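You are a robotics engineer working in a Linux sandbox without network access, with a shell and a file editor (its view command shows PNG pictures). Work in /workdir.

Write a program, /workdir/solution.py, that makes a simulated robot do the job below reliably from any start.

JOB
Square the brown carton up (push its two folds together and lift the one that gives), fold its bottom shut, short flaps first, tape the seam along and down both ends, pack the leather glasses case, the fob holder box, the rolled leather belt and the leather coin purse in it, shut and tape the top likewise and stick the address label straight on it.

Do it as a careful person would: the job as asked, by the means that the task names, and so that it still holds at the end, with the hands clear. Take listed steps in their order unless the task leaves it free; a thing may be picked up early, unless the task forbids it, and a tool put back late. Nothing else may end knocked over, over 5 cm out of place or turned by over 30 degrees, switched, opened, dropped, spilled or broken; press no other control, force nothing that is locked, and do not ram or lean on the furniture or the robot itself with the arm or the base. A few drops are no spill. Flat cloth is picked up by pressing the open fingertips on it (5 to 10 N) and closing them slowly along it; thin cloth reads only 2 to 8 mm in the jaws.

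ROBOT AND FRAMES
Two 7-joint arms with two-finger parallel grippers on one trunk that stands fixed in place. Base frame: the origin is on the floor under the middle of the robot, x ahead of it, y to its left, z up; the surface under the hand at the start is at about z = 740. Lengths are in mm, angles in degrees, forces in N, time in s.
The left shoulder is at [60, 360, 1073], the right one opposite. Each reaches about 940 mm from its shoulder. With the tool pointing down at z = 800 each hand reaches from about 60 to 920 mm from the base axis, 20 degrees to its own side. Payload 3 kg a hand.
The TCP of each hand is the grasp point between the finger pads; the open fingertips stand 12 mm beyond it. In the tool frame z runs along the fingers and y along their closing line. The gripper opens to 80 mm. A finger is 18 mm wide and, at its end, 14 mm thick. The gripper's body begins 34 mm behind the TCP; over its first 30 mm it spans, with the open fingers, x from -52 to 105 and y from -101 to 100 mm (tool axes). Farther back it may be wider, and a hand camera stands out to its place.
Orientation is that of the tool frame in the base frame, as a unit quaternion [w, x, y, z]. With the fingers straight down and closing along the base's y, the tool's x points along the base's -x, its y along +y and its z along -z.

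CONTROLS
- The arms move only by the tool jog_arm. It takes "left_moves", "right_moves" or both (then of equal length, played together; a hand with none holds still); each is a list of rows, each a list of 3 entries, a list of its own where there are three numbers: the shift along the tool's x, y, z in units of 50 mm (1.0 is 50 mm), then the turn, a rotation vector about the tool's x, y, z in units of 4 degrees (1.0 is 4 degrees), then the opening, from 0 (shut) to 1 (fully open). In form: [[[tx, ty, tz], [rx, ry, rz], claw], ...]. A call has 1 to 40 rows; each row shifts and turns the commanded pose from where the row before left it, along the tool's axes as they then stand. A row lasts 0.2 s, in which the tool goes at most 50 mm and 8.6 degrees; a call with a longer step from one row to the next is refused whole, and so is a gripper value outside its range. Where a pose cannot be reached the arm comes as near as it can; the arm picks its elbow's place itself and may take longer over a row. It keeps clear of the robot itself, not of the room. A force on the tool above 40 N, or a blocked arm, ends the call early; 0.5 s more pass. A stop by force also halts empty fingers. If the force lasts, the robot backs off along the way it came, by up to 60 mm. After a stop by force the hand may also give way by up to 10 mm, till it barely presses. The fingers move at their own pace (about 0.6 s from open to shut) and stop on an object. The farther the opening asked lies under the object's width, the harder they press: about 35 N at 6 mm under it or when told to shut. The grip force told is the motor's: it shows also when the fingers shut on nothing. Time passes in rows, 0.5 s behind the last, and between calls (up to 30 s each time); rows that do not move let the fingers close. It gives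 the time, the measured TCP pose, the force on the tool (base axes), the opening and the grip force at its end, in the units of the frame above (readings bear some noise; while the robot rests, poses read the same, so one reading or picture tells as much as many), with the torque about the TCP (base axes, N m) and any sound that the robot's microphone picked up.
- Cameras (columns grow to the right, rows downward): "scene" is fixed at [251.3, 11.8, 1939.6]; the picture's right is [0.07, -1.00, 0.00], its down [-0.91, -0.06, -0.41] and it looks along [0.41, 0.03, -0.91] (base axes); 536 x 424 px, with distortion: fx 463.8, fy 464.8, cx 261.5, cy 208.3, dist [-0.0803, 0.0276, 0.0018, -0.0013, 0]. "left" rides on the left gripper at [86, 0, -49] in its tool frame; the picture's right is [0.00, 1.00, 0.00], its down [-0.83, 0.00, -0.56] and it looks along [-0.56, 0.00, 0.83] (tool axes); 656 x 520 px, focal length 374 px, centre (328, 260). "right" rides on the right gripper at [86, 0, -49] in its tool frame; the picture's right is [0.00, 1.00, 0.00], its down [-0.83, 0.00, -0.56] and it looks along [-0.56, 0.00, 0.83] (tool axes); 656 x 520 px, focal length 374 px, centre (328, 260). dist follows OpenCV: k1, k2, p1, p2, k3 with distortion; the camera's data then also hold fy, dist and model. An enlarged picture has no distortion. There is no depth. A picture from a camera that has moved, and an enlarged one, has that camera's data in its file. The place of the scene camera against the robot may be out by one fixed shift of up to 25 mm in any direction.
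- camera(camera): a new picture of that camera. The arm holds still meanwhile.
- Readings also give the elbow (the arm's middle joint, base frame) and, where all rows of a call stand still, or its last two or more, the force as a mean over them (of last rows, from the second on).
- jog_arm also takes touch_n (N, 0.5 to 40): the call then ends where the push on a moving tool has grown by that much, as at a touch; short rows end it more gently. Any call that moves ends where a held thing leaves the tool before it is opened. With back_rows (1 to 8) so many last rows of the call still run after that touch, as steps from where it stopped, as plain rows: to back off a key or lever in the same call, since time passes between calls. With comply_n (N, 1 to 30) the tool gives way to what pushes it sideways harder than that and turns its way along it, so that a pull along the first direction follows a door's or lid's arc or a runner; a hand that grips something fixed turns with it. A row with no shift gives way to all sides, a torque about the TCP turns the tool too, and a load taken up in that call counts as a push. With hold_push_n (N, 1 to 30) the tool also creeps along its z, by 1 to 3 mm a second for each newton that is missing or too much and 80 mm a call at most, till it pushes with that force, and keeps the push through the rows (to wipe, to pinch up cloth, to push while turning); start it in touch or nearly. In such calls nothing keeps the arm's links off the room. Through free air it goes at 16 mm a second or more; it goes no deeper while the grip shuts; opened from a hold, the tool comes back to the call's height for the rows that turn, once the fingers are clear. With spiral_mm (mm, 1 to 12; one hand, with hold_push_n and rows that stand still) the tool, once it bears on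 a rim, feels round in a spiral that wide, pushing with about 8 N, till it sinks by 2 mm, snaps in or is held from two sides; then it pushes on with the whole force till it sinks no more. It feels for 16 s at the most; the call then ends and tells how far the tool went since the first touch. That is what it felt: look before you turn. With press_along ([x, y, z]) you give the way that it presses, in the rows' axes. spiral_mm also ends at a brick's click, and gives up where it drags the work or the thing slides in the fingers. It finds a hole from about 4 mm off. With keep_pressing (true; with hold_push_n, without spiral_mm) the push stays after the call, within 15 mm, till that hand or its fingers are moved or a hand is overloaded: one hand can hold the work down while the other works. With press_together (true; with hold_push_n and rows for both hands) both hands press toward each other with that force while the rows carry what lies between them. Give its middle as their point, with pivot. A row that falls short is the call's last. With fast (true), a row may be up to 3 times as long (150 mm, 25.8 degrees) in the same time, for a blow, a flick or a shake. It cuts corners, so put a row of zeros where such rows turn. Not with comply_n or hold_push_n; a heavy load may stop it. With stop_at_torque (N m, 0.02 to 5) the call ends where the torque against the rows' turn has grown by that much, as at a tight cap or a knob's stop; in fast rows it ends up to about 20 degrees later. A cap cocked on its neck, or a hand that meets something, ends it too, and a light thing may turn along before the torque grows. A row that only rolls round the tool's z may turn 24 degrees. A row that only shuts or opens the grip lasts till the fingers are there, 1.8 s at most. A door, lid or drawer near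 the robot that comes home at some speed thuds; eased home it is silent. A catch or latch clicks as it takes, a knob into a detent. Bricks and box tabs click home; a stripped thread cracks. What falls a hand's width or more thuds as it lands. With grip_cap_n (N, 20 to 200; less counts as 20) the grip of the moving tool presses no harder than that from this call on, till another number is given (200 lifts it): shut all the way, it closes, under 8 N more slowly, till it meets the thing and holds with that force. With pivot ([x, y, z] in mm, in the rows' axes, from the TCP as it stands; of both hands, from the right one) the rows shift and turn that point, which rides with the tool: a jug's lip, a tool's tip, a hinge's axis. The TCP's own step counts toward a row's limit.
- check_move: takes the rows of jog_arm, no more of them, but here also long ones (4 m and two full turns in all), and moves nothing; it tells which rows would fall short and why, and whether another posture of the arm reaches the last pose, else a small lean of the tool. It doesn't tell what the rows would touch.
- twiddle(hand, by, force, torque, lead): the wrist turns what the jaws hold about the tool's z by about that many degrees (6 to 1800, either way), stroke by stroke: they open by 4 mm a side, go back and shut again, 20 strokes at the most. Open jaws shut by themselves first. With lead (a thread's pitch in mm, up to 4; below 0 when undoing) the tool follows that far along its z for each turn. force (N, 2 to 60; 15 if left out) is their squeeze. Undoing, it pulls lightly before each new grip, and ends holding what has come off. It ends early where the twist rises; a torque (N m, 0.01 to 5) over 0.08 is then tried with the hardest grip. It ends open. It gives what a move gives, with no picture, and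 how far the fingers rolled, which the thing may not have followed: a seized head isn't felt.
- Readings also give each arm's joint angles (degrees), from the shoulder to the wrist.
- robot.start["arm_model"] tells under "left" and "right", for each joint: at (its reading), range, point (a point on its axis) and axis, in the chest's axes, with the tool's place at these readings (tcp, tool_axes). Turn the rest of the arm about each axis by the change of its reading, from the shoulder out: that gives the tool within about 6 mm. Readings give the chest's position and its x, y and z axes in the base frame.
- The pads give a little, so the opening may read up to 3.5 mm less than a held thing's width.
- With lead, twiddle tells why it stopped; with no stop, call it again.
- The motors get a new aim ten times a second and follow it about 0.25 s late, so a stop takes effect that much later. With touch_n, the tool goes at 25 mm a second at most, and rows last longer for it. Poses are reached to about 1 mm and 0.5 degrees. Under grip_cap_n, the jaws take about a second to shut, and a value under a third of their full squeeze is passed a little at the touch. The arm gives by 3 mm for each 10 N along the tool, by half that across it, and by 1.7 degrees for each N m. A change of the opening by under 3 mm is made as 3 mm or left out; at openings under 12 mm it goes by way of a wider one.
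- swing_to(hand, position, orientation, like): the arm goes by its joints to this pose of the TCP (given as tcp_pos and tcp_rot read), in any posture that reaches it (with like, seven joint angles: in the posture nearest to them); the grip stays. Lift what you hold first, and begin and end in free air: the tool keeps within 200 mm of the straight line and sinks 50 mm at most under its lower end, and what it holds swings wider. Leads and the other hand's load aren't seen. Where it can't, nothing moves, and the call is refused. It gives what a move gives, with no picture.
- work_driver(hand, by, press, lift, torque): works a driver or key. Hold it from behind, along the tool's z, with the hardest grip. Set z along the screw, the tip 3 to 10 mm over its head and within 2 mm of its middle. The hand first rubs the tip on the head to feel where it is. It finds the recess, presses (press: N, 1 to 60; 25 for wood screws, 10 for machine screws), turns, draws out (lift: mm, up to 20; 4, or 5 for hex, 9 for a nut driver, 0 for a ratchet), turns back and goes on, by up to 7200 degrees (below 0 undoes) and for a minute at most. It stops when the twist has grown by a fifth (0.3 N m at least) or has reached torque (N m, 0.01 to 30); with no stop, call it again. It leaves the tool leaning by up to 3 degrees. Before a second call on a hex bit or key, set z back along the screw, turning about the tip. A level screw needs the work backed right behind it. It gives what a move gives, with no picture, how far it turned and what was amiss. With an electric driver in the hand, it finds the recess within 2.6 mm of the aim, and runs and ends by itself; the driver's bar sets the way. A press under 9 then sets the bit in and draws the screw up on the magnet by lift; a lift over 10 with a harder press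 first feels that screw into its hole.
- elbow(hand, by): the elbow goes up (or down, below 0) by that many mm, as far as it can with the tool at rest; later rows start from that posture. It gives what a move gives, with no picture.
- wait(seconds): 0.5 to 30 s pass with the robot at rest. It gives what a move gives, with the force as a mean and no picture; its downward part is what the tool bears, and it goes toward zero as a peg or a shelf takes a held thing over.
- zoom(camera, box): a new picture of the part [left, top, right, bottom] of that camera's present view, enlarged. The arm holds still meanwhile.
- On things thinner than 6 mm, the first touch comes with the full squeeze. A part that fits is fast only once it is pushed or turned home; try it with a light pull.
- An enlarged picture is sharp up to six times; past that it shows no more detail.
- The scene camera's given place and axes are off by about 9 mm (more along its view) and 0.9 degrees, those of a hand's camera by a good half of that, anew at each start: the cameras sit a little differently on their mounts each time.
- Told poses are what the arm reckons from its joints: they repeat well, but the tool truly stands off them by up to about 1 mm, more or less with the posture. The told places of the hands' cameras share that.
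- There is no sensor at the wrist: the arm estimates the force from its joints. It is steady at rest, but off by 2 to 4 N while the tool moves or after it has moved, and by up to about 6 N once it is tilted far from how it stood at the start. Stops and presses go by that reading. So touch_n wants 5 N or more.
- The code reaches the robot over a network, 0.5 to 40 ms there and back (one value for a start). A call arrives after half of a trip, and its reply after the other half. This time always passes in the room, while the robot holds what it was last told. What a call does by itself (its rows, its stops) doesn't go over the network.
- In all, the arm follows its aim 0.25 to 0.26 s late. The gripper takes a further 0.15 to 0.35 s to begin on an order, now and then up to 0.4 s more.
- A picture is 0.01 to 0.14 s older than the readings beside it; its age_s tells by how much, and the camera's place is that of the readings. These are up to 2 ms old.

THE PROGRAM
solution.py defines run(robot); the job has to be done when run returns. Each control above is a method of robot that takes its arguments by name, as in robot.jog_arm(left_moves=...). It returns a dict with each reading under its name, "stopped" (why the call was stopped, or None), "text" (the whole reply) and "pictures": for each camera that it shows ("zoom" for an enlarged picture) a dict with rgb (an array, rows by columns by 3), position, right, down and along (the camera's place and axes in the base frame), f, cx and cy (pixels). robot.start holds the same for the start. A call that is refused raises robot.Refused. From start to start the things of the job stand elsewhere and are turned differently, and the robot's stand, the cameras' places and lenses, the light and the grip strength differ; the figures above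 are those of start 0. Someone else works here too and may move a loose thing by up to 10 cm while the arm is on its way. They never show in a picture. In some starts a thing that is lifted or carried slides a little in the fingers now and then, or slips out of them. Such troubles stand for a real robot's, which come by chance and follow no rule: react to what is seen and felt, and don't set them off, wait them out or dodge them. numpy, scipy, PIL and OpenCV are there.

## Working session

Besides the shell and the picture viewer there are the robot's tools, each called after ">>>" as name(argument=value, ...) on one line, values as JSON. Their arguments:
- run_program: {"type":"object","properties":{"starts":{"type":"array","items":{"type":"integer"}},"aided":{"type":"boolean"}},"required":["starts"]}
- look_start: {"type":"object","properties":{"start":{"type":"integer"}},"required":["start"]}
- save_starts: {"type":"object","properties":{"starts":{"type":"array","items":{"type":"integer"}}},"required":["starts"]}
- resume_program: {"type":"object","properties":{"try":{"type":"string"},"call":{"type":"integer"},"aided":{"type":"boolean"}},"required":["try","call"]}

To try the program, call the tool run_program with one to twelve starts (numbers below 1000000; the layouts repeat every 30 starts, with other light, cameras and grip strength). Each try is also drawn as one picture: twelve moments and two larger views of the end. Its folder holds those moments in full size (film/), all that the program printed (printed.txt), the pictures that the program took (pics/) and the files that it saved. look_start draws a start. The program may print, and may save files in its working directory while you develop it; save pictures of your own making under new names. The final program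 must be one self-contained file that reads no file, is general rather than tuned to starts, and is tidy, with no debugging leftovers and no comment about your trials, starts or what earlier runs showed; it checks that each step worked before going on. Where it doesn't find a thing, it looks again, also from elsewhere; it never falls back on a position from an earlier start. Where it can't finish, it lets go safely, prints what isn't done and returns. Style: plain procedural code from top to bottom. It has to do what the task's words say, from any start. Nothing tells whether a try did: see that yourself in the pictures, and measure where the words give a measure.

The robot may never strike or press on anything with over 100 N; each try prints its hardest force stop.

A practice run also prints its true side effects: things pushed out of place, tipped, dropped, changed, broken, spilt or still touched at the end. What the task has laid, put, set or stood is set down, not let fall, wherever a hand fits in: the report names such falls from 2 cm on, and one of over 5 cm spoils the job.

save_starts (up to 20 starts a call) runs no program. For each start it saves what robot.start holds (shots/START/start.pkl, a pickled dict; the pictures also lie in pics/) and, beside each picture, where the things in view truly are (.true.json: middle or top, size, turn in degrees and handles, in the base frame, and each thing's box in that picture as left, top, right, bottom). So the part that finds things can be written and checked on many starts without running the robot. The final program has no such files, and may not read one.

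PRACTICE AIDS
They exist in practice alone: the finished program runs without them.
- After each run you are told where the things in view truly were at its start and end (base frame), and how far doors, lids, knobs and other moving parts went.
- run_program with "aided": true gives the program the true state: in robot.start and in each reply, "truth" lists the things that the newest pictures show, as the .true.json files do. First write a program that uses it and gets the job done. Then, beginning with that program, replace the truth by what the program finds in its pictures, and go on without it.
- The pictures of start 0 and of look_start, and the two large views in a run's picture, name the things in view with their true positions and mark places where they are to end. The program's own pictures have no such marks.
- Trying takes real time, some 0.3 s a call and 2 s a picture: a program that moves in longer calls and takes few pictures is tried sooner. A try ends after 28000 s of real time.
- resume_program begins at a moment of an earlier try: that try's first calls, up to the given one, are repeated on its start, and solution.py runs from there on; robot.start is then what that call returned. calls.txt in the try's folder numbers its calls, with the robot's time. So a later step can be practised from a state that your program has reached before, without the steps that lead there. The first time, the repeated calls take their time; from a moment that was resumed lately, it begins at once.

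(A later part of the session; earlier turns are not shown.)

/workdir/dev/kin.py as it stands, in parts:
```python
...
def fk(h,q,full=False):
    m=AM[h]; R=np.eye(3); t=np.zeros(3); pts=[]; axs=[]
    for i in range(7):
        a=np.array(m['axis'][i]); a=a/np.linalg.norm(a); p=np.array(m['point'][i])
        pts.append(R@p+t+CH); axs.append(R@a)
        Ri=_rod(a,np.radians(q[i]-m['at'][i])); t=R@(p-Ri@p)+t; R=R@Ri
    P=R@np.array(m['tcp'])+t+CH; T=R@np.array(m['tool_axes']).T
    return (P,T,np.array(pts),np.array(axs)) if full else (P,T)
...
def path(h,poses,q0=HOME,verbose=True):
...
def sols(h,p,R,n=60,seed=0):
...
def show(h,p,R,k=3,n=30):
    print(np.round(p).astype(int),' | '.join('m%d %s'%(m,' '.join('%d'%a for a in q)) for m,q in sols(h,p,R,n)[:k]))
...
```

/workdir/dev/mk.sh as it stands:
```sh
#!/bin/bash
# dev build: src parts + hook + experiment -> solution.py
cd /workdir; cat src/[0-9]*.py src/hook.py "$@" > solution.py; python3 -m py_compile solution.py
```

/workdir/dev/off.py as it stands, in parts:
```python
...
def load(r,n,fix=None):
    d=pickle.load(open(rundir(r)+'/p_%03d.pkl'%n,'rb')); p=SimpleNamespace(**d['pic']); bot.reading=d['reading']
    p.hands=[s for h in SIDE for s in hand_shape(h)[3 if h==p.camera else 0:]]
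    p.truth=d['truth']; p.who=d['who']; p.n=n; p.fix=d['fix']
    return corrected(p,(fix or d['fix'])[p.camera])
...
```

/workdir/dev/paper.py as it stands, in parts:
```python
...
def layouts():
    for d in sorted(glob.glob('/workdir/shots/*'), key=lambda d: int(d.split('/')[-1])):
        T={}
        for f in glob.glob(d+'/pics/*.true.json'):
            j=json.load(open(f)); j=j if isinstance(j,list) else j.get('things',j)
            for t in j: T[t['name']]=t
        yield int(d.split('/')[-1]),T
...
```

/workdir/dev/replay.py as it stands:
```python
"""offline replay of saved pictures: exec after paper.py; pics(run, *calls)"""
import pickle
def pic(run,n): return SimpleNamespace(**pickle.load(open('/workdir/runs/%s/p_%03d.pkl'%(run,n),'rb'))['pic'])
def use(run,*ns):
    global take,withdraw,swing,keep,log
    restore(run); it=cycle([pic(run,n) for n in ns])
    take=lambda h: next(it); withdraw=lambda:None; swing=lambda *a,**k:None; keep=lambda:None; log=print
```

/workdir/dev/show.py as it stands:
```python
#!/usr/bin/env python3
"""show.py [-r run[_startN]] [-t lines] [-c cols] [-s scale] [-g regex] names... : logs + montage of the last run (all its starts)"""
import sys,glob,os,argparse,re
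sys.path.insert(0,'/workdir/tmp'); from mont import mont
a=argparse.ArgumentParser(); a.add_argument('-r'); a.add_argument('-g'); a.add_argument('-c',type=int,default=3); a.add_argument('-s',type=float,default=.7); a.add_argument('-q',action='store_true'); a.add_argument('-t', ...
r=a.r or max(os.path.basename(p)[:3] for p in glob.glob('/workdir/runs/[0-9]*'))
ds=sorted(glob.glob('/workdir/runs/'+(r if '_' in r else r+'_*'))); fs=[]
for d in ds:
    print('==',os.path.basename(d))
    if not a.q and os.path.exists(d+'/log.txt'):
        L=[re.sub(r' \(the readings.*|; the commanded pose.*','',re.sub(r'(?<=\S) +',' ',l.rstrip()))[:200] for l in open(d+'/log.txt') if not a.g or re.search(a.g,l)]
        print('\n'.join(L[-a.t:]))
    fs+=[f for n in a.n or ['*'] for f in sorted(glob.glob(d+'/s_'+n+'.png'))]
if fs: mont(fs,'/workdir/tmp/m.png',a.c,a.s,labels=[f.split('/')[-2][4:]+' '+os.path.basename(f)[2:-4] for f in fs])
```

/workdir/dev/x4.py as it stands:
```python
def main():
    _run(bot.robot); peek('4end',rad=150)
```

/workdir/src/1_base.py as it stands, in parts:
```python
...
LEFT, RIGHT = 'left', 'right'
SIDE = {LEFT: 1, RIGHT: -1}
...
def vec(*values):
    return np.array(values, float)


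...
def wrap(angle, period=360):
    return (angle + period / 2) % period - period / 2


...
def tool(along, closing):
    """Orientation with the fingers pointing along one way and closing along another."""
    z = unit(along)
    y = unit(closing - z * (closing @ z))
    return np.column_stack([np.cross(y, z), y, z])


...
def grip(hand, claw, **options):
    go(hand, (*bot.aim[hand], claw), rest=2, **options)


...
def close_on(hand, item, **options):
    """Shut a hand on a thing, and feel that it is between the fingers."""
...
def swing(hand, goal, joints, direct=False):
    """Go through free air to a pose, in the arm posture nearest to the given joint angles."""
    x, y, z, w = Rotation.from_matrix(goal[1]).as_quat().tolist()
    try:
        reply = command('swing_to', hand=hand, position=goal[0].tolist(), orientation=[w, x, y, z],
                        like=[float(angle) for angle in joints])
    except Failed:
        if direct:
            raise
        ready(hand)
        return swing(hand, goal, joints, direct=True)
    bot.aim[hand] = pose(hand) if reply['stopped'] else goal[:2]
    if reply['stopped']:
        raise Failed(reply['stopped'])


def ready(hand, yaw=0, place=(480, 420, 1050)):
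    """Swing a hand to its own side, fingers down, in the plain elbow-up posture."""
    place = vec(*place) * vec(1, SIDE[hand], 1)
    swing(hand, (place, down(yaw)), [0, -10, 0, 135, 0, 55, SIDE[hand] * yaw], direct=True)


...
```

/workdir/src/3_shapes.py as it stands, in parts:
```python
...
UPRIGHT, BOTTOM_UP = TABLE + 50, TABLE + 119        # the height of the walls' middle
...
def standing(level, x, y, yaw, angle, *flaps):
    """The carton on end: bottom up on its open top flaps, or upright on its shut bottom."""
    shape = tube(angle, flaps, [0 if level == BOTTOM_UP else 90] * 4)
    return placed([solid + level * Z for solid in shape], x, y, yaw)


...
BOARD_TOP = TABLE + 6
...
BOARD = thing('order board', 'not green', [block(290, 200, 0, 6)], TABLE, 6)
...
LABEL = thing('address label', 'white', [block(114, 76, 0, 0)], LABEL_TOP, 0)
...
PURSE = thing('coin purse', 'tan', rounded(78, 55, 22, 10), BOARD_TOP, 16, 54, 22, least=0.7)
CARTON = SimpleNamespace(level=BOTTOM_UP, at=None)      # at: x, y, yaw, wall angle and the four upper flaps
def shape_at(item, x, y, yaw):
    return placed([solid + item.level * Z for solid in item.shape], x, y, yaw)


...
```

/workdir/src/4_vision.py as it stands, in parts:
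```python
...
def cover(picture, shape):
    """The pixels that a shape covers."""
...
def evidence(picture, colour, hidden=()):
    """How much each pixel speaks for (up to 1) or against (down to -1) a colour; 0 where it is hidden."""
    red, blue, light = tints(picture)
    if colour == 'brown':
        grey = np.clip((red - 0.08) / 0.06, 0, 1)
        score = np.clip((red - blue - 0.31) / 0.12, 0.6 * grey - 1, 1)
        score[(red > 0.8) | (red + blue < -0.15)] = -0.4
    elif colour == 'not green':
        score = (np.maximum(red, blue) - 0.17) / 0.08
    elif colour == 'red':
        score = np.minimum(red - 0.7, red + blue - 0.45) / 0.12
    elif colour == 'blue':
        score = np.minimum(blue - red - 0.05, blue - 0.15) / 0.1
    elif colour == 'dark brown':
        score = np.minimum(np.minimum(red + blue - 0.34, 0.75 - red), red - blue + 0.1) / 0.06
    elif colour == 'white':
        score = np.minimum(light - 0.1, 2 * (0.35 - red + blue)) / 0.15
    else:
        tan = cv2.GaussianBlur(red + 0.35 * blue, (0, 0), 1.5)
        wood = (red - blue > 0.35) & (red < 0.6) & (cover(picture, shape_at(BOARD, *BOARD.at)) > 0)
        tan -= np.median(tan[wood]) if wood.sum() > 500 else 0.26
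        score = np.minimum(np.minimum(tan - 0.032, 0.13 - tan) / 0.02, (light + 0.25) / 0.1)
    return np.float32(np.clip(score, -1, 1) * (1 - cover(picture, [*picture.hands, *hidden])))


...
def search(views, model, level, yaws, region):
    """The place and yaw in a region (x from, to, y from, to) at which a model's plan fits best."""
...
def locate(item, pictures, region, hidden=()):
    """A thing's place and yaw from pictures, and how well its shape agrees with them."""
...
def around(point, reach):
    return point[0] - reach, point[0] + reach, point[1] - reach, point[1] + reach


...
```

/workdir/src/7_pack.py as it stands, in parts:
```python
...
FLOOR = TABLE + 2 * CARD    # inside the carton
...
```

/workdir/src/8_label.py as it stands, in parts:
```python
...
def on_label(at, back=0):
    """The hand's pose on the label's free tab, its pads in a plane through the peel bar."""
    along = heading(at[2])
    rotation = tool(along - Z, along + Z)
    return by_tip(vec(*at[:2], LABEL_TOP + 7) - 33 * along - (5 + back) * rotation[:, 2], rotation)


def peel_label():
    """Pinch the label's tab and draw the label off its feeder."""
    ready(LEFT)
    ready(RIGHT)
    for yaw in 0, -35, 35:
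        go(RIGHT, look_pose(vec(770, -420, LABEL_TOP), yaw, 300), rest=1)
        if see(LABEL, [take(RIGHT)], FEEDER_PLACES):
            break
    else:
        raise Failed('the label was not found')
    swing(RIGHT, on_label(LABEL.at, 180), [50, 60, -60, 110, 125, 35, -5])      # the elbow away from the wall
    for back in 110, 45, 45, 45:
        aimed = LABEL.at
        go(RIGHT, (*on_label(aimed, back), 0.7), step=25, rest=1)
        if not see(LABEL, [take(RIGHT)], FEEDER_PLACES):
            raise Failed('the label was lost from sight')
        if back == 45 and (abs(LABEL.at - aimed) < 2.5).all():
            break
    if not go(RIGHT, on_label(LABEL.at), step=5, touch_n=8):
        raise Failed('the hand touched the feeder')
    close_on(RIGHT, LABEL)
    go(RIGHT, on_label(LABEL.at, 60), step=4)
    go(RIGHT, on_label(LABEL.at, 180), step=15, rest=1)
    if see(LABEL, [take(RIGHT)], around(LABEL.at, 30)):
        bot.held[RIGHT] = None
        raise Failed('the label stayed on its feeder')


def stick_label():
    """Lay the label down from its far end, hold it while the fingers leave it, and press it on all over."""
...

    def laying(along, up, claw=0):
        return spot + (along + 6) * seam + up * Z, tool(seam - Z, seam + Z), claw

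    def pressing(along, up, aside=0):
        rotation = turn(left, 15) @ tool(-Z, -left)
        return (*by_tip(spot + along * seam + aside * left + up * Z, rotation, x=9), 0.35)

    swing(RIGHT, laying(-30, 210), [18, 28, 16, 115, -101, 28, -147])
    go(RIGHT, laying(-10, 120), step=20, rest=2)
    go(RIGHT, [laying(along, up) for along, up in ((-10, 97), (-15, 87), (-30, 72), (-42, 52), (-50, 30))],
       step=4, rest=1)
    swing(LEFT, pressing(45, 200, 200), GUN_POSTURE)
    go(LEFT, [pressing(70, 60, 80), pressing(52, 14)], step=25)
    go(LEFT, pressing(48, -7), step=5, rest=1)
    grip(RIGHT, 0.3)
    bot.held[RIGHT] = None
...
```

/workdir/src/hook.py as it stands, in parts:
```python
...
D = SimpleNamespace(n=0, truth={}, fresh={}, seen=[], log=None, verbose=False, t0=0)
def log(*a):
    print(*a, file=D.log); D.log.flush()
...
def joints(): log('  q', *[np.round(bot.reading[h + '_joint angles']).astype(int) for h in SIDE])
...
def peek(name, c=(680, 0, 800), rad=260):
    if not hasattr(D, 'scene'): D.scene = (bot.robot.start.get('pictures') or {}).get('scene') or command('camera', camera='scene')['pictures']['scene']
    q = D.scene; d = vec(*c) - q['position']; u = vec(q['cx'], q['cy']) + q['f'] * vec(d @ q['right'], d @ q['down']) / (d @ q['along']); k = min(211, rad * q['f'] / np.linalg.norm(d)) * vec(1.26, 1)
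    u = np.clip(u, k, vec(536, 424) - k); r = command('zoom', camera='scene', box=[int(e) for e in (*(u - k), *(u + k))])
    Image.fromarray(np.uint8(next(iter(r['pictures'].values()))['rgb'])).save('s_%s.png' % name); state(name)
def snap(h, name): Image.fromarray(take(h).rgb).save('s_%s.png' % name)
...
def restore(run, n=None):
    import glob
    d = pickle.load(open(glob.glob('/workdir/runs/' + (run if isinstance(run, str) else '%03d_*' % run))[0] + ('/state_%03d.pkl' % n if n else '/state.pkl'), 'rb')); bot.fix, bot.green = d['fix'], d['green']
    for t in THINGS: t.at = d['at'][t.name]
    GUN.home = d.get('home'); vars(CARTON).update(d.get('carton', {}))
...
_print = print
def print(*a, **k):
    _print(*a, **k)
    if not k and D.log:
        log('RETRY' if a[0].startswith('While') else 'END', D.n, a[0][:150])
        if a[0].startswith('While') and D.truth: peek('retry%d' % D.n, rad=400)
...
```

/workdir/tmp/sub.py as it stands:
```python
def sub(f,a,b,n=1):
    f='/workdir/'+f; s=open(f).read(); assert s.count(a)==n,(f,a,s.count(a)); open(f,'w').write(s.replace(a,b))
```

```bash
cd /workdir; cat dev/kin.py; python3 dev/show.py -r 105_start4 -t 40 nothing | grep -A8 -B12 "FAIL peel" | cut -c1-170; grep -B6 -A3 "RETRY.*open the" runs/105_start4/log.txt | cut -c1-200
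```

```text
import numpy as np, pickle
from scipy.spatial.transform import Rotation as Rot
from scipy.optimize import least_squares
_s=pickle.load(open('/workdir/shots/0/start.pkl','rb')); AM=_s['arm_model']; CH=np.array([0,0,1072.9])
def _rod(a,t):
    K=np.array([[0,-a[2],a[1]],[a[2],0,-a[0]],[-a[1],a[0],0]]); return np.eye(3)+np.sin(t)*K+(1-np.cos(t))*K@K
def fk(h,q,full=False):
    m=AM[h]; R=np.eye(3); t=np.zeros(3); pts=[]; axs=[]
    for i in range(7):
        a=np.array(m['axis'][i]); a=a/np.linalg.norm(a); p=np.array(m['point'][i])
        pts.append(R@p+t+CH); axs.append(R@a)
        Ri=_rod(a,np.radians(q[i]-m['at'][i])); t=R@(p-Ri@p)+t; R=R@Ri
    P=R@np.array(m['tcp'])+t+CH; T=R@np.array(m['tool_axes']).T
    return (P,T,np.array(pts),np.array(axs)) if full else (P,T)
LO=np.array([r[0] for r in AM['right']['range']]); HI=np.array([r[1] for r in AM['right']['range']])
HOME=np.array([15,-5,5,126,0,59,20.])
def ik(h,p,R,q0=HOME,it=60,w0=.03):
    q=np.array(q0,float); mid=(LO+HI)/2
    for k in range(it):
        P,T,pts,axs=fk(h,q,True)
        e=np.r_[(p-P)/300,Rot.from_matrix(R@T.T).as_rotvec()]
        J=np.vstack([np.cross(axs,P-pts).T/300,axs.T])
        u=(q-mid)/((HI-LO)/2); g=-np.sign(u)*np.abs(u)**7
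        Ji=J.T@np.linalg.inv(J@J.T+2e-3*np.eye(6))
        N=np.eye(7)-np.linalg.pinv(J)@J
        d=Ji@e+(N@g)*(w0*10 if k<it-8 else 0)
        d*=min(1,.3/max(1e-9,np.abs(d).max()))
        q=np.clip(q+np.degrees(d),LO,HI)
    P,T=fk(h,q)
    return q,np.linalg.norm(p-P)+5*np.degrees(np.linalg.norm(Rot.from_matrix(R@T.T).as_rotvec()))
def margin(q):
    m=np.minimum(q-LO,HI-q); m[3]=min(HI[3]-q[3],q[3]-27); return m.min()
def path(h,poses,q0=HOME,verbose=True):
    q=np.array(q0,float); p0,R0=fk(h,q); out=[]
    for p,R in poses:
        p=np.array(p,float); rv=Rot.from_matrix(R0.T@R).as_rotvec(); n=int(max(1,np.linalg.norm(p-p0)/50,np.linalg.norm(rv)/.2)); worst=0; mm=99
        for i in range(1,n+1):
            q,e=ik(h,p0+(p-p0)*i/n,R0@Rot.from_rotvec(rv*i/n).as_matrix(),q,it=14); worst=max(worst,e); mm=min(mm,margin(q))
        p0,R0=p,R; out.append((q,worst,mm))
        if verbose:
            pts=fk(h,q,True)[2]
            print(h[0],np.round(p).astype(int),'q',np.round(q).astype(int),'err %.0f marg %.0f'%(worst,mm),'elb',np.round(pts[3]).astype(int),'wr',np.round(pts[5]).astype(int))
    return out
def best(h,poses,n=14,seed=0,show=2):
    """postures for a chain of poses with the widest joint margin"""
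    rs=np.random.RandomState(seed); res=[]; s=1 if h=='right' else -1
    for k in range(n):
        q0=HOME*np.array([s,1,s,1,1,1,1])+rs.randn(7)*np.array([35,20,35,15,50,25,90])
        q,e=ik(h,np.array(poses[0][0],float),poses[0][1],np.clip(q0,LO+5,HI-5),it=50)
        if e>2: continue
        if any(np.abs(q-r[2]).max()<25 for r in res): continue
        o=path(h,poses,q,False)
        res.append((max(x[1] for x in o),min(x[2] for x in o),q,o[-1][0]))
    res.sort(key=lambda r:(r[0]>3,-r[1],r[0]))
    for r in res[:show]:
        pts=fk(h,r[2],True)[2]
        print(' ',h[0],'err %.0f marg %.0f'%r[:2],np.round(r[2]).astype(int),'->',np.round(r[3]).astype(int),'elb',np.round(pts[3]).astype(int))
    if not res: print(' ',h[0],'none')
    return res
def sols(h,p,R,n=60,seed=0):
    rs=np.random.RandomState(seed); out=[]
    for k in range(n):
        q0=LO+(HI-LO)*rs.uniform(.08,.92,7); q0[1]=rs.uniform(-40,70); q0[0]=rs.uniform(-90,90); q0[2]=rs.uniform(-90,90)
        q,e=ik(h,np.array(p,float),R,q0,it=45,w0=.02)
        if e<1.5: out.append((margin(q),q))
    out.sort(key=lambda t:-t[0]); res=[]
    for m,q in out:
        if all(np.abs(q-r[1]).max()>45 for r in res): res.append((m,q))
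    return res
def show(h,p,R,k=3,n=30):
    print(np.round(p).astype(int),' | '.join('m%d %s'%(m,' '.join('%d'%a for a in q)) for m,q in sols(h,p,R,n)[:k]))
def swivel(h,p,R,q0,steps=(-90,-60,-30,0,30,60,90)):
    """walk the null space from q0; joint 3 changes by the steps"""
    def solve(q,q3):
        f=lambda x:(lambda P,T:np.r_[(p-P)/300,Rot.from_matrix(R@T.T).as_rotvec()])(*fk(h,np.r_[x[:2],q3,x[2:]]))
        r=least_squares(f,np.r_[q[:2],q[3:]]); return np.r_[r.x[:2],q3,r.x[2:]],np.abs(r.fun).max()
    q,e=ik(h,p,R,q0,w0=0); out=[]
    def null(q,d):
        P,T,pts,axs=fk(h,q,True); J=np.vstack([np.cross(axs,P-pts).T/300,axs.T]); n=np.linalg.svd(J)[2][-1]
        return n*np.sign(n@d)
    for sgn in (-1,1):
        qq=q.copy(); d=np.array([0,0,sgn,0,0,0,0.]); d=null(qq,d); L=[]
        for k in range(1,61):
            d=null(qq,d); qq=qq+3*d
            for _ in range(2):
                P,T,pts,axs=fk(h,qq,True); J=np.vstack([np.cross(axs,P-pts).T/300,axs.T]); qq=qq+np.degrees(np.linalg.pinv(J)@np.r_[(p-P)/300,Rot.from_matrix(R@T.T).as_rotvec()])
            if k%10==0: L.append(qq.copy())
        out=L[::-1]+[q] if sgn<0 else out+L
    for q in out:
        if margin(q)>-12: print('   ',np.round(q).astype(int),'m%.0f'%margin(q),'elb',np.round(fk(h,q,True)[2][3]).astype(int))
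== 105_start4
  ! 350 ["stopped in row 14 (right hand): touch
350 put_gun_back:1109 r (689 -272 769) e(0 0 0) F(1 1 -3) o22
  see 357 standing [651 -39 -1 93 85 90 90 90] q1.7 err [-0.1 -1.1] yaw 0.2 ang 87 bb=90 bt=90 fb=90 ft=90 lt=90 rt=90
  taped 365 True [ 72 66 64 65 65 66 69 70 71 67 72 65 70 103 98 99]
STAGE 365 tape the top True
  see 369 address label [ 772.4 -410.3 -21.8] q1.7 err [-0.6 0.7 0.2]
  see 372 address label [ 772.3 -410.1 -22.3] q1.7 err [-0.7 0.9 -0.3]
  see 374 address label [ 772.6 -410.6 -22.4] q1.7 err [-0.4 0.4 -0.4]
  ! 376 ['stopped in row 1 (right hand): the force on the tool passed its limit at 40 N
  FAIL peel_label:1352 [ 53 62 -51 104 122 7 27] [ 732. -394. 838.2] F [-0.7 1.9 -0.5]
RETRY 376 While trying to peel the label: stopped in row 1 (right hand): the force on the tool passed its limit at 40 N
  ## 377 retry376 @649,34,790 y-1.0 t90 bbf=90 btf=90 bw=92 lbf=89 ltf=90 rtf=90
  see 386 standing [651 -39 -1 93 90 89 89 89] q1.5 err [-0.3 -1.2] yaw 0.1 ang 87 bb=90 bt=90 fb=90 ft=90 lt=90 rt=90
  see 390 address label [ 826.2 -530.2 -9.9] q0.4 err [112.2 -70.2 80.1]
  see 392 address label [ 767.8 -471.9 -30.8] q0.4 err [ 72.8 -58.9 10.2]
  see 394 address label [ 851.4 -532.6 -8. ] q0.8 err [108.4 -44.6 0. ]
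RETRY 394 While trying to peel the label: the label was not found
  ## 395 retry394 @649,34,790 y-1.0 t90 btf=90 bw=92
49 push_folds:709 l (605 159 754) e(1 4 -1) F(2 11 -2) o0 
49 push_folds:709 r (616 -188 827) e(1 -4 1) F(1 -8 1) o0 
50 push_folds:711 l (609 86 758) e(3 3 3) F(-0 9 2) o0 
50 push_folds:711 r (616 -168 893) e(1 -2 2) F(-0 -8 3) o0 
  ! 51 ['stopped in row 6 (right hand): the force on the tool passed its limit at 40 N (the readings are from after the stop); the commanded pose is now the measured one']
  FAIL push_folds:712 [ 16  40  10 115  15  20 -79] [  9  20   7 122   9  36 -84] [605.5  84.  756.1] [ 615.5 -194.9  885.2] F [0.1 1.5 2.2] [-0.2 -2.6  0.7]
RETRY 51 While trying to open the carton and stand it on end: stopped in row 6 (right hand): the force on the tool passed its limit at 40 N (the readings are f
  ## 52 retry51 @623,-32,742 y-88.0 t0 bw=112
  see 62 lying [621.7  -8.3   1.9  32.9] q1.6
69 stand_up:743 r (690 0 963) e(1 0 4) F(0 -1 4) o3 
```

```bash
cd /workdir; grep -h -A4 "address label" runs/105_start{8,11,13}/log.txt | grep -v "see\|RETRY\|!\|##" | head; python3 - <<'E'
import pickle,json
d=pickle.load(open('/workdir/runs/105_start4/p_374.pkl','rb'))
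for n,t in d['truth'].items(): print(n,t)
from PIL import Image
Image.fromarray(d['pic']['rgb']).save('/workdir/tmp/a.png')
exec(open('/workdir/dev/paper.py').read())
import kin
np.set_printoptions(suppress=True)
for flip in 1,-1:
    R=tool(X-Z,flip*(X+Z))
    print('flip',flip)
    for p in vec(630,-10,1050),vec(610,-10,870):
        kin.show('right',p,R,k=5,n=40)
E
```

```text
385 peel_label:1352 r (692 -435 840) e(3 0 6) F(4 -0 11) o1 
STAGE 388 peel the label True
394 stick_label:1378 l (700 -7 855) e(0 -0 8) F(-3 2 14) o28 
398 stick_label:1384 l (674 -7 855) e(-1 -1 7) F(-5 4 14) o28 
399 stick_label:1384 l (651 -7 855) e(-1 -1 7) F(-5 4 16) o28 
--
STAGE 410 stick the label on True
END 414 The carton is packed, taped and labelled.
real s 1167 robot s 1039 calls 415
--
brown carton {'name': 'brown carton', 'centre': [649.0, 34.0, 790.0], 'size': [200.0, 96.0, 4.0], 'yaw': -1.0, 'tilt': 90, 'foot_top_z': [742.0, 838.0]}
leather glasses case {'name': 'leather glasses case', 'centre': [643.0, -39.0, 762.0], 'size': [145.0, 52.0, 30.0], 'yaw': 179.0, 'tilt': 0, 'foot_top_z': [747.0, 777.0]}
inside {'name': 'brown carton inside', 'top': [648.0, -38.0, 748.0], 'size': [188.0, 128.0], 'yaw': -1.0}
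fob holder box {'name': 'fob holder box', 'centre': [605.0, -38.0, 794.0], 'size': [88.0, 55.0, 34.0], 'yaw': 179.0, 'tilt': 0, 'foot_top_z': [777.0, 811.0]}
rolled leather belt {'name': 'rolled leather belt', 'centre': [693.0, -40.0, 791.0], 'size': [58.0, 58.0, 28.0], 'yaw': 164.0, 'tilt': 0, 'foot_top_z': [777.0, 805.0]}
leather coin purse {'name': 'leather coin purse', 'centre': [694.0, -38.0, 816.0], 'size': [78.0, 54.0, 22.0], 'yaw': -1.0, 'tilt': 0, 'foot_top_z': [805.0, 827.0]}
address label {'name': 'address label', 'centre': [773.0, -411.0, 815.0], 'size': [76.0, 114.0, 0.0], 'yaw': -112.0, 'tilt': 0, 'foot_top_z': [814.0, 816.0]}
label feeder {'name': 'label feeder', 'centre': [797.0, -421.0, 777.0], 'size': [120.0, 118.0, 75.0], 'yaw': -112.0, 'tilt': 0, 'foot_top_z': [740.0, 815.0]}
red tape gun {'name': 'red tape gun', 'centre': [727.0, -253.0, 769.0], 'size': [307.0, 125.0, 58.0], 'yaw': 3.0, 'tilt': 0, 'foot_top_z': [740.0, 798.0], 'handles': [[635.0, -275.0, 769.0]]}
back wall {'name': 'brown carton back wall', 'centre': [654.0, -109.0, 790.0], 'moves': 'turns', 'axis': [0.0, 0.0, -1.0], 'pivot': [754.0, -109.0, 790.0], 'now': 92.7, 'shut_open': [90.0, 0.0]}
back top flap {'name': 'brown carton back top flap', 'centre': [654.0, -74.0, 838.0], 'handles': [[655.0, -47.0, 838.0]], 'moves': 'turns', 'axis': [-1.0, 0.01, 0.0], 'pivot': [654.0, -109.0, 838.0], 'now': 90.3, 'shut_open': [90.0, 0.0]}
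back bottom flap {'name': 'brown carton back bottom flap', 'centre': [654.0, -74.0, 742.0], 'handles': [[687.0, -47.0, 742.0]], 'moves': 'turns', 'axis': [1.0, -0.01, 0.0], 'pivot': [654.0, -109.0, 742.0], 'now': 90.0, 'shut_open': [90.0, 0.0]}
left top flap {'name': 'brown carton left top flap', 'centre': [585.0, -35.0, 834.0], 'handles': [[613.0, -34.0, 834.0]], 'moves': 'turns', 'axis': [-0.03, 1.0, 0.0], 'pivot': [550.0, -36.0, 834.0], 'now': 90.0, 'shut_open': [90.0, 0.0]}
left wall {'name': 'brown carton left wall', 'centre': [550.0, -36.0, 790.0], 'moves': 'turns', 'axis': [0.0, 0.0, -1.0], 'pivot': [554.0, -106.0, 790.0], 'now': 87.3, 'shut_open': [90.0, 0.0]}
left bottom flap {'name': 'brown carton left bottom flap', 'centre': [585.0, -35.0, 745.0], 'handles': [[613.0, -57.0, 745.0]], 'moves': 'turns', 'axis': [0.03, -1.0, 0.0], 'pivot': [550.0, -36.0, 746.0], 'now': 89.7, 'shut_open': [90.0, 0.0]}
front top flap {'name': 'brown carton front top flap', 'centre': [649.0, -2.0, 838.0], 'handles': [[648.0, -29.0, 838.0]], 'moves': 'turns', 'axis': [1.0, -0.01, 0.0], 'pivot': [649.0, 34.0, 838.0], 'now': 90.3, 'shut_open': [90.0, 0.0]}
flip 1
[ 630  -10 1050] m31 -32 32 75 115 -90 49 -177 | m31 -69 -67 93 116 75 32 83 | m29 108 55 -81 117 61 23 89 | m27 8 12 24 116 -69 28 -181 | m14 -101 -16 130 119 -46 16 -194
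[610 -10 870] m58 17 29 15 115 -102 28 -147 | m43 58 32 -29 114 -91 10 -143 | m33 -86 -57 128 114 81 0 75 | m31 91 54 -49 115 77 -1 78 | m28 -99 -44 124 116 -68 -4 -154
flip -1
[ 630  -10 1050] m58 -29 27 70 115 -86 45 2 | m57 14 12 19 116 -68 27 -2 | m52 63 13 -33 118 -54 19 -9 | m44 -88 -21 117 121 -29 11 -25 | m44 -75 -38 106 121 28 11 -69
[610 -10 870] m58 23 28 9 115 -101 25 32 | m50 -15 43 54 117 -113 48 24 | m26 -76 -72 115 114 94 15 -105 | m26 82 45 -57 118 -59 -6 18 | m25 -96 -46 122 120 -49 -7 10
```

View /workdir/tmp/a.png

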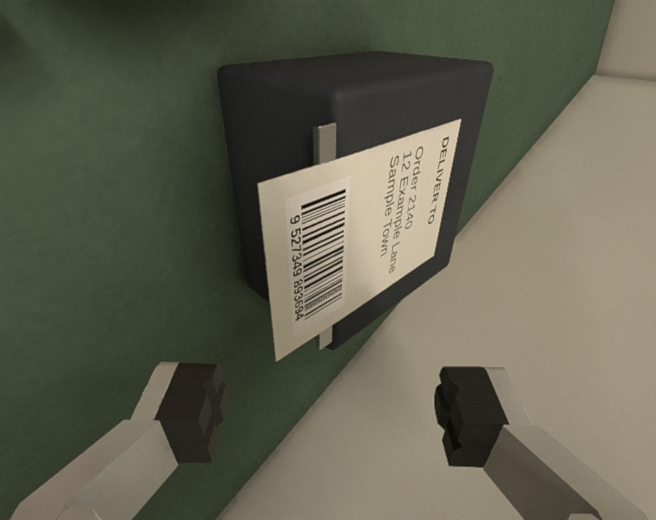

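```bash
cd /workdir; python3 - <<'E'
exec(open('/workdir/dev/paper.py').read())
import kin
L={k:(*T['address label']['centre'][:2],wrap(T['address label']['yaw']+90)) for k,T in layouts() if 'address label' in T}
print(sorted(set(L.values()),key=lambda v:v[2]))
F=np.diag([-1,-1,1.])
for at in (732,-425,12),(773,-411,-22),(809,-457,-30),(760,-390,35):
    print(at)
    for back in 180,0:
        p,R=on_label(vec(*at),back); R=R@F
        print('  back',back,' | '.join('m%d %s e%d'%(m,' '.join('%d'%a for a in q),kin.fk('right',q,True)[2][3][1]) for m,q in kin.sols('right',p,R,40)[:5] if q[1]>-5))
E
grep -h "peel_label\|elbow" runs/09[0-9]*/log.txt runs/08[4-9]*/log.txt runs/10*/log.txt | cut -c1-150 | head -20
```

```text
[(788.0, -418.0, -30.0), (745.0, -397.0, -25.0), (755.0, -413.0, -22.0), (773.0, -411.0, -22.0), (765.0, -412.0, -21.0), (800.0, -422.0, -21.0), (784.0, -415.0, -19.0), (771.0, -415.0, -15.0), (796.0, -412.0, -14.0), (783.0, -413.0, -14.0), (773.0, -423.0, -10.0), (775.0, -399.0, -9.0), (791.0, -431.0, -9.0), (809.0, -433.0, -5.0), (753.0, -390.0, -5.0), (734.0, -407.0, -4.0), (774.0, -405.0, 0.0), (772.0, -394.0, 2.0), (791.0, -421.0, 3.0), (757.0, -415.0, 6.0), (809.0, -441.0, 8.0), (797.0, -409.0, 10.0), (732.0, -425.0, 12.0), (772.0, -407.0, 15.0), (790.0, -430.0, 19.0), (808.0, -418.0, 22.0), (740.0, -457.0, 26.0), (746.0, -430.0, 35.0)]
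(732, -425, 12)
  back 180 m34 -103 38 76 139 -113 2 -31 e-586 | m19 81 54 -94 147 116 60 -189 e-122
  back 0 m32 -74 66 59 114 -127 16 -28 e-635 | m23 61 72 -71 123 135 58 -185 e-124 | m7 -45 43 35 129 -4 -25 -123 e-515
(773, -411, -22)
  back 180 m38 29 5 -32 135 -103 11 30 e-348 | m37 -59 8 59 136 -104 20 25 e-401 | m28 78 32 -63 130 111 -4 -153 e-176
  back 0 m44 -9 36 4 106 -119 14 39 e-395 | m39 -50 50 50 111 -124 38 18 e-534 | m38 52 60 -49 104 121 7 -154 e-160
(809, -457, -30)
  back 180 m45 18 11 -22 128 -89 15 22 e-345 | m44 -63 23 65 129 -101 36 19 e-467
  back 0 m50 -38 47 36 101 -113 33 20 e-493 | m42 2 42 -12 98 -99 9 32 e-367 | m22 29 53 -27 101 69 -10 -113 e-246
(760, -390, 35)
  back 180 m35 -96 37 79 138 13 9 -165 e-573 | m34 -102 64 79 133 -60 21 -112 e-662 | m4 -60 10 44 132 70 29 -204 e-433
  back 0 m31 -67 67 55 112 -67 5 -102 e-621 | m30 -56 53 52 118 18 -2 -171 e-560
4 peel_label:1175 r (718 -420 1033) e(0 0 -0) F(-1 1 -0) o80 
7 peel_label:1184 r (659 -364 905) e(0 -0 -0) F(-0 1 -2) o56 
9 peel_label:1184 r (701 -381 858) e(-0 0 -0) F(-0 0 -2) o56 
  FAIL peel_label:1189 [ -48   47   48  113 -123   37 -159] [ 725.2 -389.6  835.9] F [-0.7  0.7 -1. ]
4 peel_label:1175 r (718 -420 1033) e(0 0 -0) F(1 1 -0) o80 
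7 peel_label:1183 r (658 -364 905) e(0 0 -0) F(0 0 -2) o56 
9 peel_label:1183 r (701 -381 858) e(-0 -0 -1) F(-0 1 -2) o56 
11 peel_label:1188 r (731 -393 827) e(0 1 0) F(-1 1 -2) o56 
12 peel_label:1190 r (733 -394 835) e(2 -1 8) F(3 -2 15) o0 
13 peel_label:1191 r (692 -377 869) e(1 1 -0) F(-0 1 -2) o0 
14 peel_label:1192 r (614 -345 954) e(0 0 -0) F(-0 1 -2) o0 
4 peel_label:1175 r (718 -420 1033) e(-0 0 0) F(-0 0 -0) o80 
7 peel_label:1183 r (659 -364 909) e(1 0 -0) F(-1 -1 -1) o56 
9 peel_label:1183 r (701 -382 862) e(0 -0 -0) F(0 0 -2) o56 
11 peel_label:1188 r (730 -393 831) e(-1 1 0) F(-0 0 -2) o56 
13 peel_label:1191 r (733 -394 837) e(2 -1 6) F(5 -2 9) o0 
15 peel_label:1193 r (691 -377 874) e(-0 1 0) F(0 1 -2) o0 
16 peel_label:1194 r (613 -345 959) e(-1 1 0) F(0 1 -2) o0 
4 peel_label:1175 r (718 -419 1033) e(0 1 0) F(-0 0 -1) o80 
7 peel_label:1183 r (659 -364 912) e(1 0 0) F(-1 -1 -2) o56 
```

```bash
cd /workdir; python3 - <<'E'
import sys; sys.path.insert(0,'/workdir/tmp')
from sub import sub
sub('src/1_base.py','''        ready(hand)
        return swing(hand, goal, joints, direct=True)''','''        ready(hand)
        ready(hand, SIDE[hand] * joints[6])
        return swing(hand, goal, joints, direct=True)''')
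sub('src/8_label.py','''    close_on(RIGHT, LABEL)
''','''    with suppress(Failed):          # the label is still stuck fast, and may jolt the closing fingers
        grip(RIGHT, 0, grip_cap_n=20)
    close_on(RIGHT, LABEL, grip_cap_n=200)
''')
sub('src/8_label.py','LABEL_TOP + 7)','LABEL_TOP + 10)')
sub('src/8_label.py','- (5 + back)','- (6 + back)')
sub('src/8_label.py','[18, 28, 16, 115, -101, 28, -147]','[10, 14, 22, 116, -72, 28, -175]')
E
grep -n "STAGE.*tape the top" runs/105_start*/log.txt
cat > dev/x3.py <<'E'
def main():
    restore(*RUN); D.verbose=True
    peel_label(); snap(RIGHT,'held'); peek('held',c=(650,-380,900),rad=200); joints()
    stick_label(); joints(); peek('end',rad=130)
RUN='105_start4',365
E
dev/mk.sh dev/x3.py
```

```text
runs/105_start11/log.txt:142:STAGE 396 tape the top True
runs/105_start13/log.txt:124:STAGE 374 tape the top True
runs/105_start4/log.txt:126:STAGE 365 tape the top True
runs/105_start8/log.txt:124:STAGE 374 tape the top True
```

>>> resume_program(try="105_start4", call=365, aided=true)

```text
start 4: the program ran to its end; ended at 1018 s after 44 calls; force stops 1, the hardest at 40 N; side effects: none; picture: runs/106_start4/film.png
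truly, at the start (base frame, mm): brown carton middle [712.0, 93.0, 742.0], turned -81.0 degrees; leather glasses case middle [825.0, 335.0, 761.0], turned -93.0 degrees; brown carton inside top [670.0, 86.0, 813.0], turned -81.0 degrees; fob holder box middle [730.0, 335.0, 763.0], turned -86.0 degrees; rolled leather belt middle [635.0, 385.0, 760.0], turned 120.0 degrees; leather coin purse middle [638.0, 285.0, 757.0], turned -2.0 degrees; address label middle [773.0, -411.0, 815.0], turned -112.0 degrees; brown carton back bottom flap middle [650.0, -58.0, 751.0], turned to 0.0 degrees (shut 90.0, open 0.0); brown carton right bottom flap middle [659.0, -88.0, 744.0], turned to -0.0 degrees (shut 90.0, open 0.0); brown carton back wall middle [733.0, -46.0, 751.0], turned to 178.0 degrees (shut 90.0, open 0.0); red tape gun middle [725.0, -253.0, 769.0], turned 3.0 degrees; brown carton front bottom flap middle [629.0, 80.0, 742.0], turned to 0.0 degrees (shut 90.0, open 0.0); brown carton left bottom flap middle [628.0, 110.0, 748.0], turned to 0.0 degrees (shut 90.0, open 0.0); brown carton back top flap middle [816.0, -33.0, 751.0], turned to 0.0 degrees (shut 90.0, open 0.0); brown carton left wall middle [707.0, 122.0, 748.0], turned to 2.0 degrees (shut 90.0, open 0.0)
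truly, at the end (base frame, mm): brown carton middle [648.0, 34.0, 790.0], turned -1.0 degrees; address label middle [650.0, -11.0, 840.0], turned -91.0 degrees; brown carton back top flap middle [653.0, -74.0, 838.0], turned to 90.2 degrees (shut 90.0, open 0.0); brown carton front top flap middle [648.0, -2.0, 838.0], turned to 90.3 degrees (shut 90.0, open 0.0); brown carton left top flap middle [584.0, -36.0, 834.0], turned to 89.9 degrees (shut 90.0, open 0.0); brown carton right top flap middle [717.0, -40.0, 834.0], turned to 89.9 degrees (shut 90.0, open 0.0); brown carton back wall middle [653.0, -110.0, 790.0], turned to 92.7 degrees (shut 90.0, open 0.0); brown carton left wall middle [549.0, -37.0, 790.0], turned to 87.3 degrees (shut 90.0, open 0.0); brown carton right wall middle [752.0, -39.0, 790.0], turned to 87.3 degrees (shut 90.0, open 0.0); brown carton front bottom flap middle [648.0, -2.0, 742.0], turned to 90.0 degrees (shut 90.0, open 0.0); red tape gun middle [727.0, -253.0, 769.0], turned 3.0 degrees; carton leaflet middle [1044.0, 41.0, 873.0], turned -105.0 degrees
truly, parts that move: brown carton back bottom flap turns from 90 (shut) to 0 (open) degrees: 0 at the start, -8 to 90.3 on the way, 90 at the end; brown carton right bottom flap turns from 90 (shut) to 0 (open) degrees: -0 at the start, -0 to 118.9 on the way, 89.7 at the end; brown carton back wall turns from 90 (shut) to 0 (open) degrees: 178 at the start, 45 to 178 on the way, 92.7 at the end; brown carton front bottom flap turns from 90 (shut) to 0 (open) degrees: 0 at the start, -5.8 to 90.3 on the way, 90 at the end; brown carton left bottom flap turns from 90 (shut) to 0 (open) degrees: 0 at the start, 0 to 118.3 on the way, 89.7 at the end; brown carton back top flap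 turns from 90 (shut) to 0 (open) degrees: 0 at the start, -114 to 90.3 on the way, 90.2 at the end; brown carton left wall turns from 90 (shut) to 0 (open) degrees: 2 at the start, 2 to 135 on the way, 87.3 at the end; brown carton left top flap turns from 90 (shut) to 0 (open) degrees: 0 at the start, 0 to 107.5 on the way, 89.9 at the end
```

```bash
cd /workdir; python3 dev/show.py -t 60 | cut -c1-150
```

```text
== 106_start4
3 peel_label:1338 r (718 -420 1033) e(0 0 -0) F(-0 0 0) o80
  see 4 address label [ 772.4 -410.3 -22.1] q1.7 err [-0.6 0.7 -0.1]
6 peel_label:1346 r (658 -364 915) e(-0 -0 -1) F(-0 1 -1) o56
  see 7 address label [ 772.4 -410.4 -22.6] q1.7 err [-0.6 0.6 -0.6]
8 peel_label:1346 r (701 -381 870) e(-0 -0 0) F(1 0 -1) o56
  see 9 address label [ 772.4 -410.8 -22.3] q1.7 err [-0.6 0.2 -0.3]
10 peel_label:1351 r (729 -393 838) e(-1 0 0) F(-1 1 -3) o56
11 peel_label:1354 r (730 -394 838) e(-0 -1 0) F(1 -1 0) o0
12 peel_label:1355 r (730 -394 838) e(0 -1 0) F(1 -1 0) o0
13 peel_label:1356 r (690 -377 880) e(-1 -0 0) F(2 1 -2) o0
14 peel_label:1357 r (612 -345 965) e(-1 -0 -0) F(1 2 -2) o0
  see 15 address label [ 746.1 -568.8 -7.6] q0.5 err [ 106.1 -212.8 14.4]
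  ## 18 held @649,34,790 y-1.0 t90 btf=90 bw=92 ftf=90 ltf=90 rtf=90
  q [ -6 -20 -2 143 -1 57 -8] [ 76 30 -60 129 116 -8 21]
  ! 19 stick_label:1375 swing_to was refused: it found no way there; nothing moved
23 stick_label:1376 r (648 -11 960) e(0 -0 -0) F(2 2 -2) o0
24 stick_label:1377 r (608 -10 870) e(-0 -0 0) F(-0 1 -2) o0
26 stick_label:1380 l (697 -10 868) e(-1 1 1) F(2 0 -2) o28
27 stick_label:1381 l (695 -11 855) e(1 0 8) F(-3 4 14) o28
28 stick_label:1382 r (607 -10 871) e(-0 -0 1) F(0 -1 -1) o24
29 stick_label:1384 r (548 -9 900) e(0 0 0) F(0 0 -2) o24
30 stick_label:1385 r (544 -269 1020) e(-0 -0 0) F(-1 3 -2) o24
31 stick_label:1387 l (669 -11 855) e(-1 -0 7) F(-5 4 14) o28
32 stick_label:1387 l (646 -11 855) e(-1 -0 7) F(-5 4 14) o28
33 stick_label:1387 l (622 -10 855) e(-1 0 7) F(-4 4 15) o28
34 stick_label:1387 l (598 -10 855) e(-2 -0 7) F(-6 4 16) o28
35 stick_label:1388 l (598 -9 913) e(-2 0 -1) F(0 0 -0) o28
36 withdraw:244 l (598 241 1059) e(-2 1 -1) F(0 -1 -1) o80
36 withdraw:244 r (545 -269 1060) e(1 0 0) F(-0 1 -1) o80
  see 40 standing [650 -39 -1 93 86 90 90 90] q1.7 err [-0.2 -0.9] yaw 0.4 ang 87 bt=90 ft=90 lt=89 rt=89
42 labelled:1399 l (649 -38 1025) e(0 0 -0) F(1 0 1) o80
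  see 43 address label [649.8 -10.1 -0.5] q1.9 err [-0.2 0.9 0.5]
  q [ 12 43 32 67 -15 84 42] [ 14 6 9 105 -1 70 -42]
  ## 44 end @648,34,790 y-1.0 t90 btf=90 bw=92 fbf=90 ftf=90 ltf=89 rtf=89
real s 155 robot s 1018 calls 44
```

```bash
cd /workdir; python3 - <<'E'
import sys; sys.path.insert(0,'/workdir/tmp')
from sub import sub
sub('src/4_vision.py','''        wood = (red - blue > 0.35) & (red < 0.6) & (cover(picture, shape_at(BOARD, *BOARD.at)) > 0)
        tan -= np.median(tan[wood]) if wood.sum() > 500 else 0.26''','''        board = cover(picture, shape_at(BOARD, *BOARD.at)) > cover(picture, standing(UPRIGHT, *CARTON.at))
        wood = board & (red - blue > 0.35) & (red < 0.6)
        tan -= np.median(tan[wood]) if wood.sum() > 5000 else 0.26''')
exec(open('/workdir/dev/paper.py').read()); exec(open('/workdir/dev/replay.py').read())
import glob,re
for run_ in '105_start4','105_start8','105_start11','105_start13':
    ns=sorted({int(m) for m in re.findall(r'see (\d+) coin purse',open('/workdir/runs/%s/log.txt'%run_).read())})
    n0=int(re.search(r'STAGE (\d+) pack the belt',open('/workdir/runs/%s/log.txt'%run_).read())[1])
    use(run_,*ns); restore(run_,n0); log=lambda *a:None; o=[]
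    for k,n in enumerate(ns):
        p=pic(run_,n); inside=k>2; PURSE.level=FLOOR+58 if inside else BOARD_TOP
        at,q=locate(PURSE,[p],around((650,-36),80) if inside else around(BOARD.at,200),() if inside else standing(UPRIGHT,*CARTON.at)); o.append('%d:(%.0f %.0f %.0f) q%.1f'%(n,*at,q))
    _print(run_,*o)
E
dev/mk.sh dev/x4.py
```

```text
105_start4 262:(638 285 -3) q1.2 264:(638 287 -3) q1.3 266:(637 286 -2) q1.6 274:(693 -33 -0) q1.6
105_start8 257:(629 259 -2) q1.6 259:(627 260 -1) q1.6 261:(626 260 -1) q1.6 269:(697 -33 -0) q1.7 283:(697 -33 -0) q1.7
105_start11 293:(637 287 -3) q1.5 295:(636 287 -2) q1.3 297:(635 287 -2) q1.3 305:(692 -33 1) q1.5
105_start13 257:(623 258 -1) q1.5 259:(622 258 -1) q1.4 261:(620 258 1) q1.6 269:(696 -39 -0) q1.4 283:(695 -39 -0) q1.6
```

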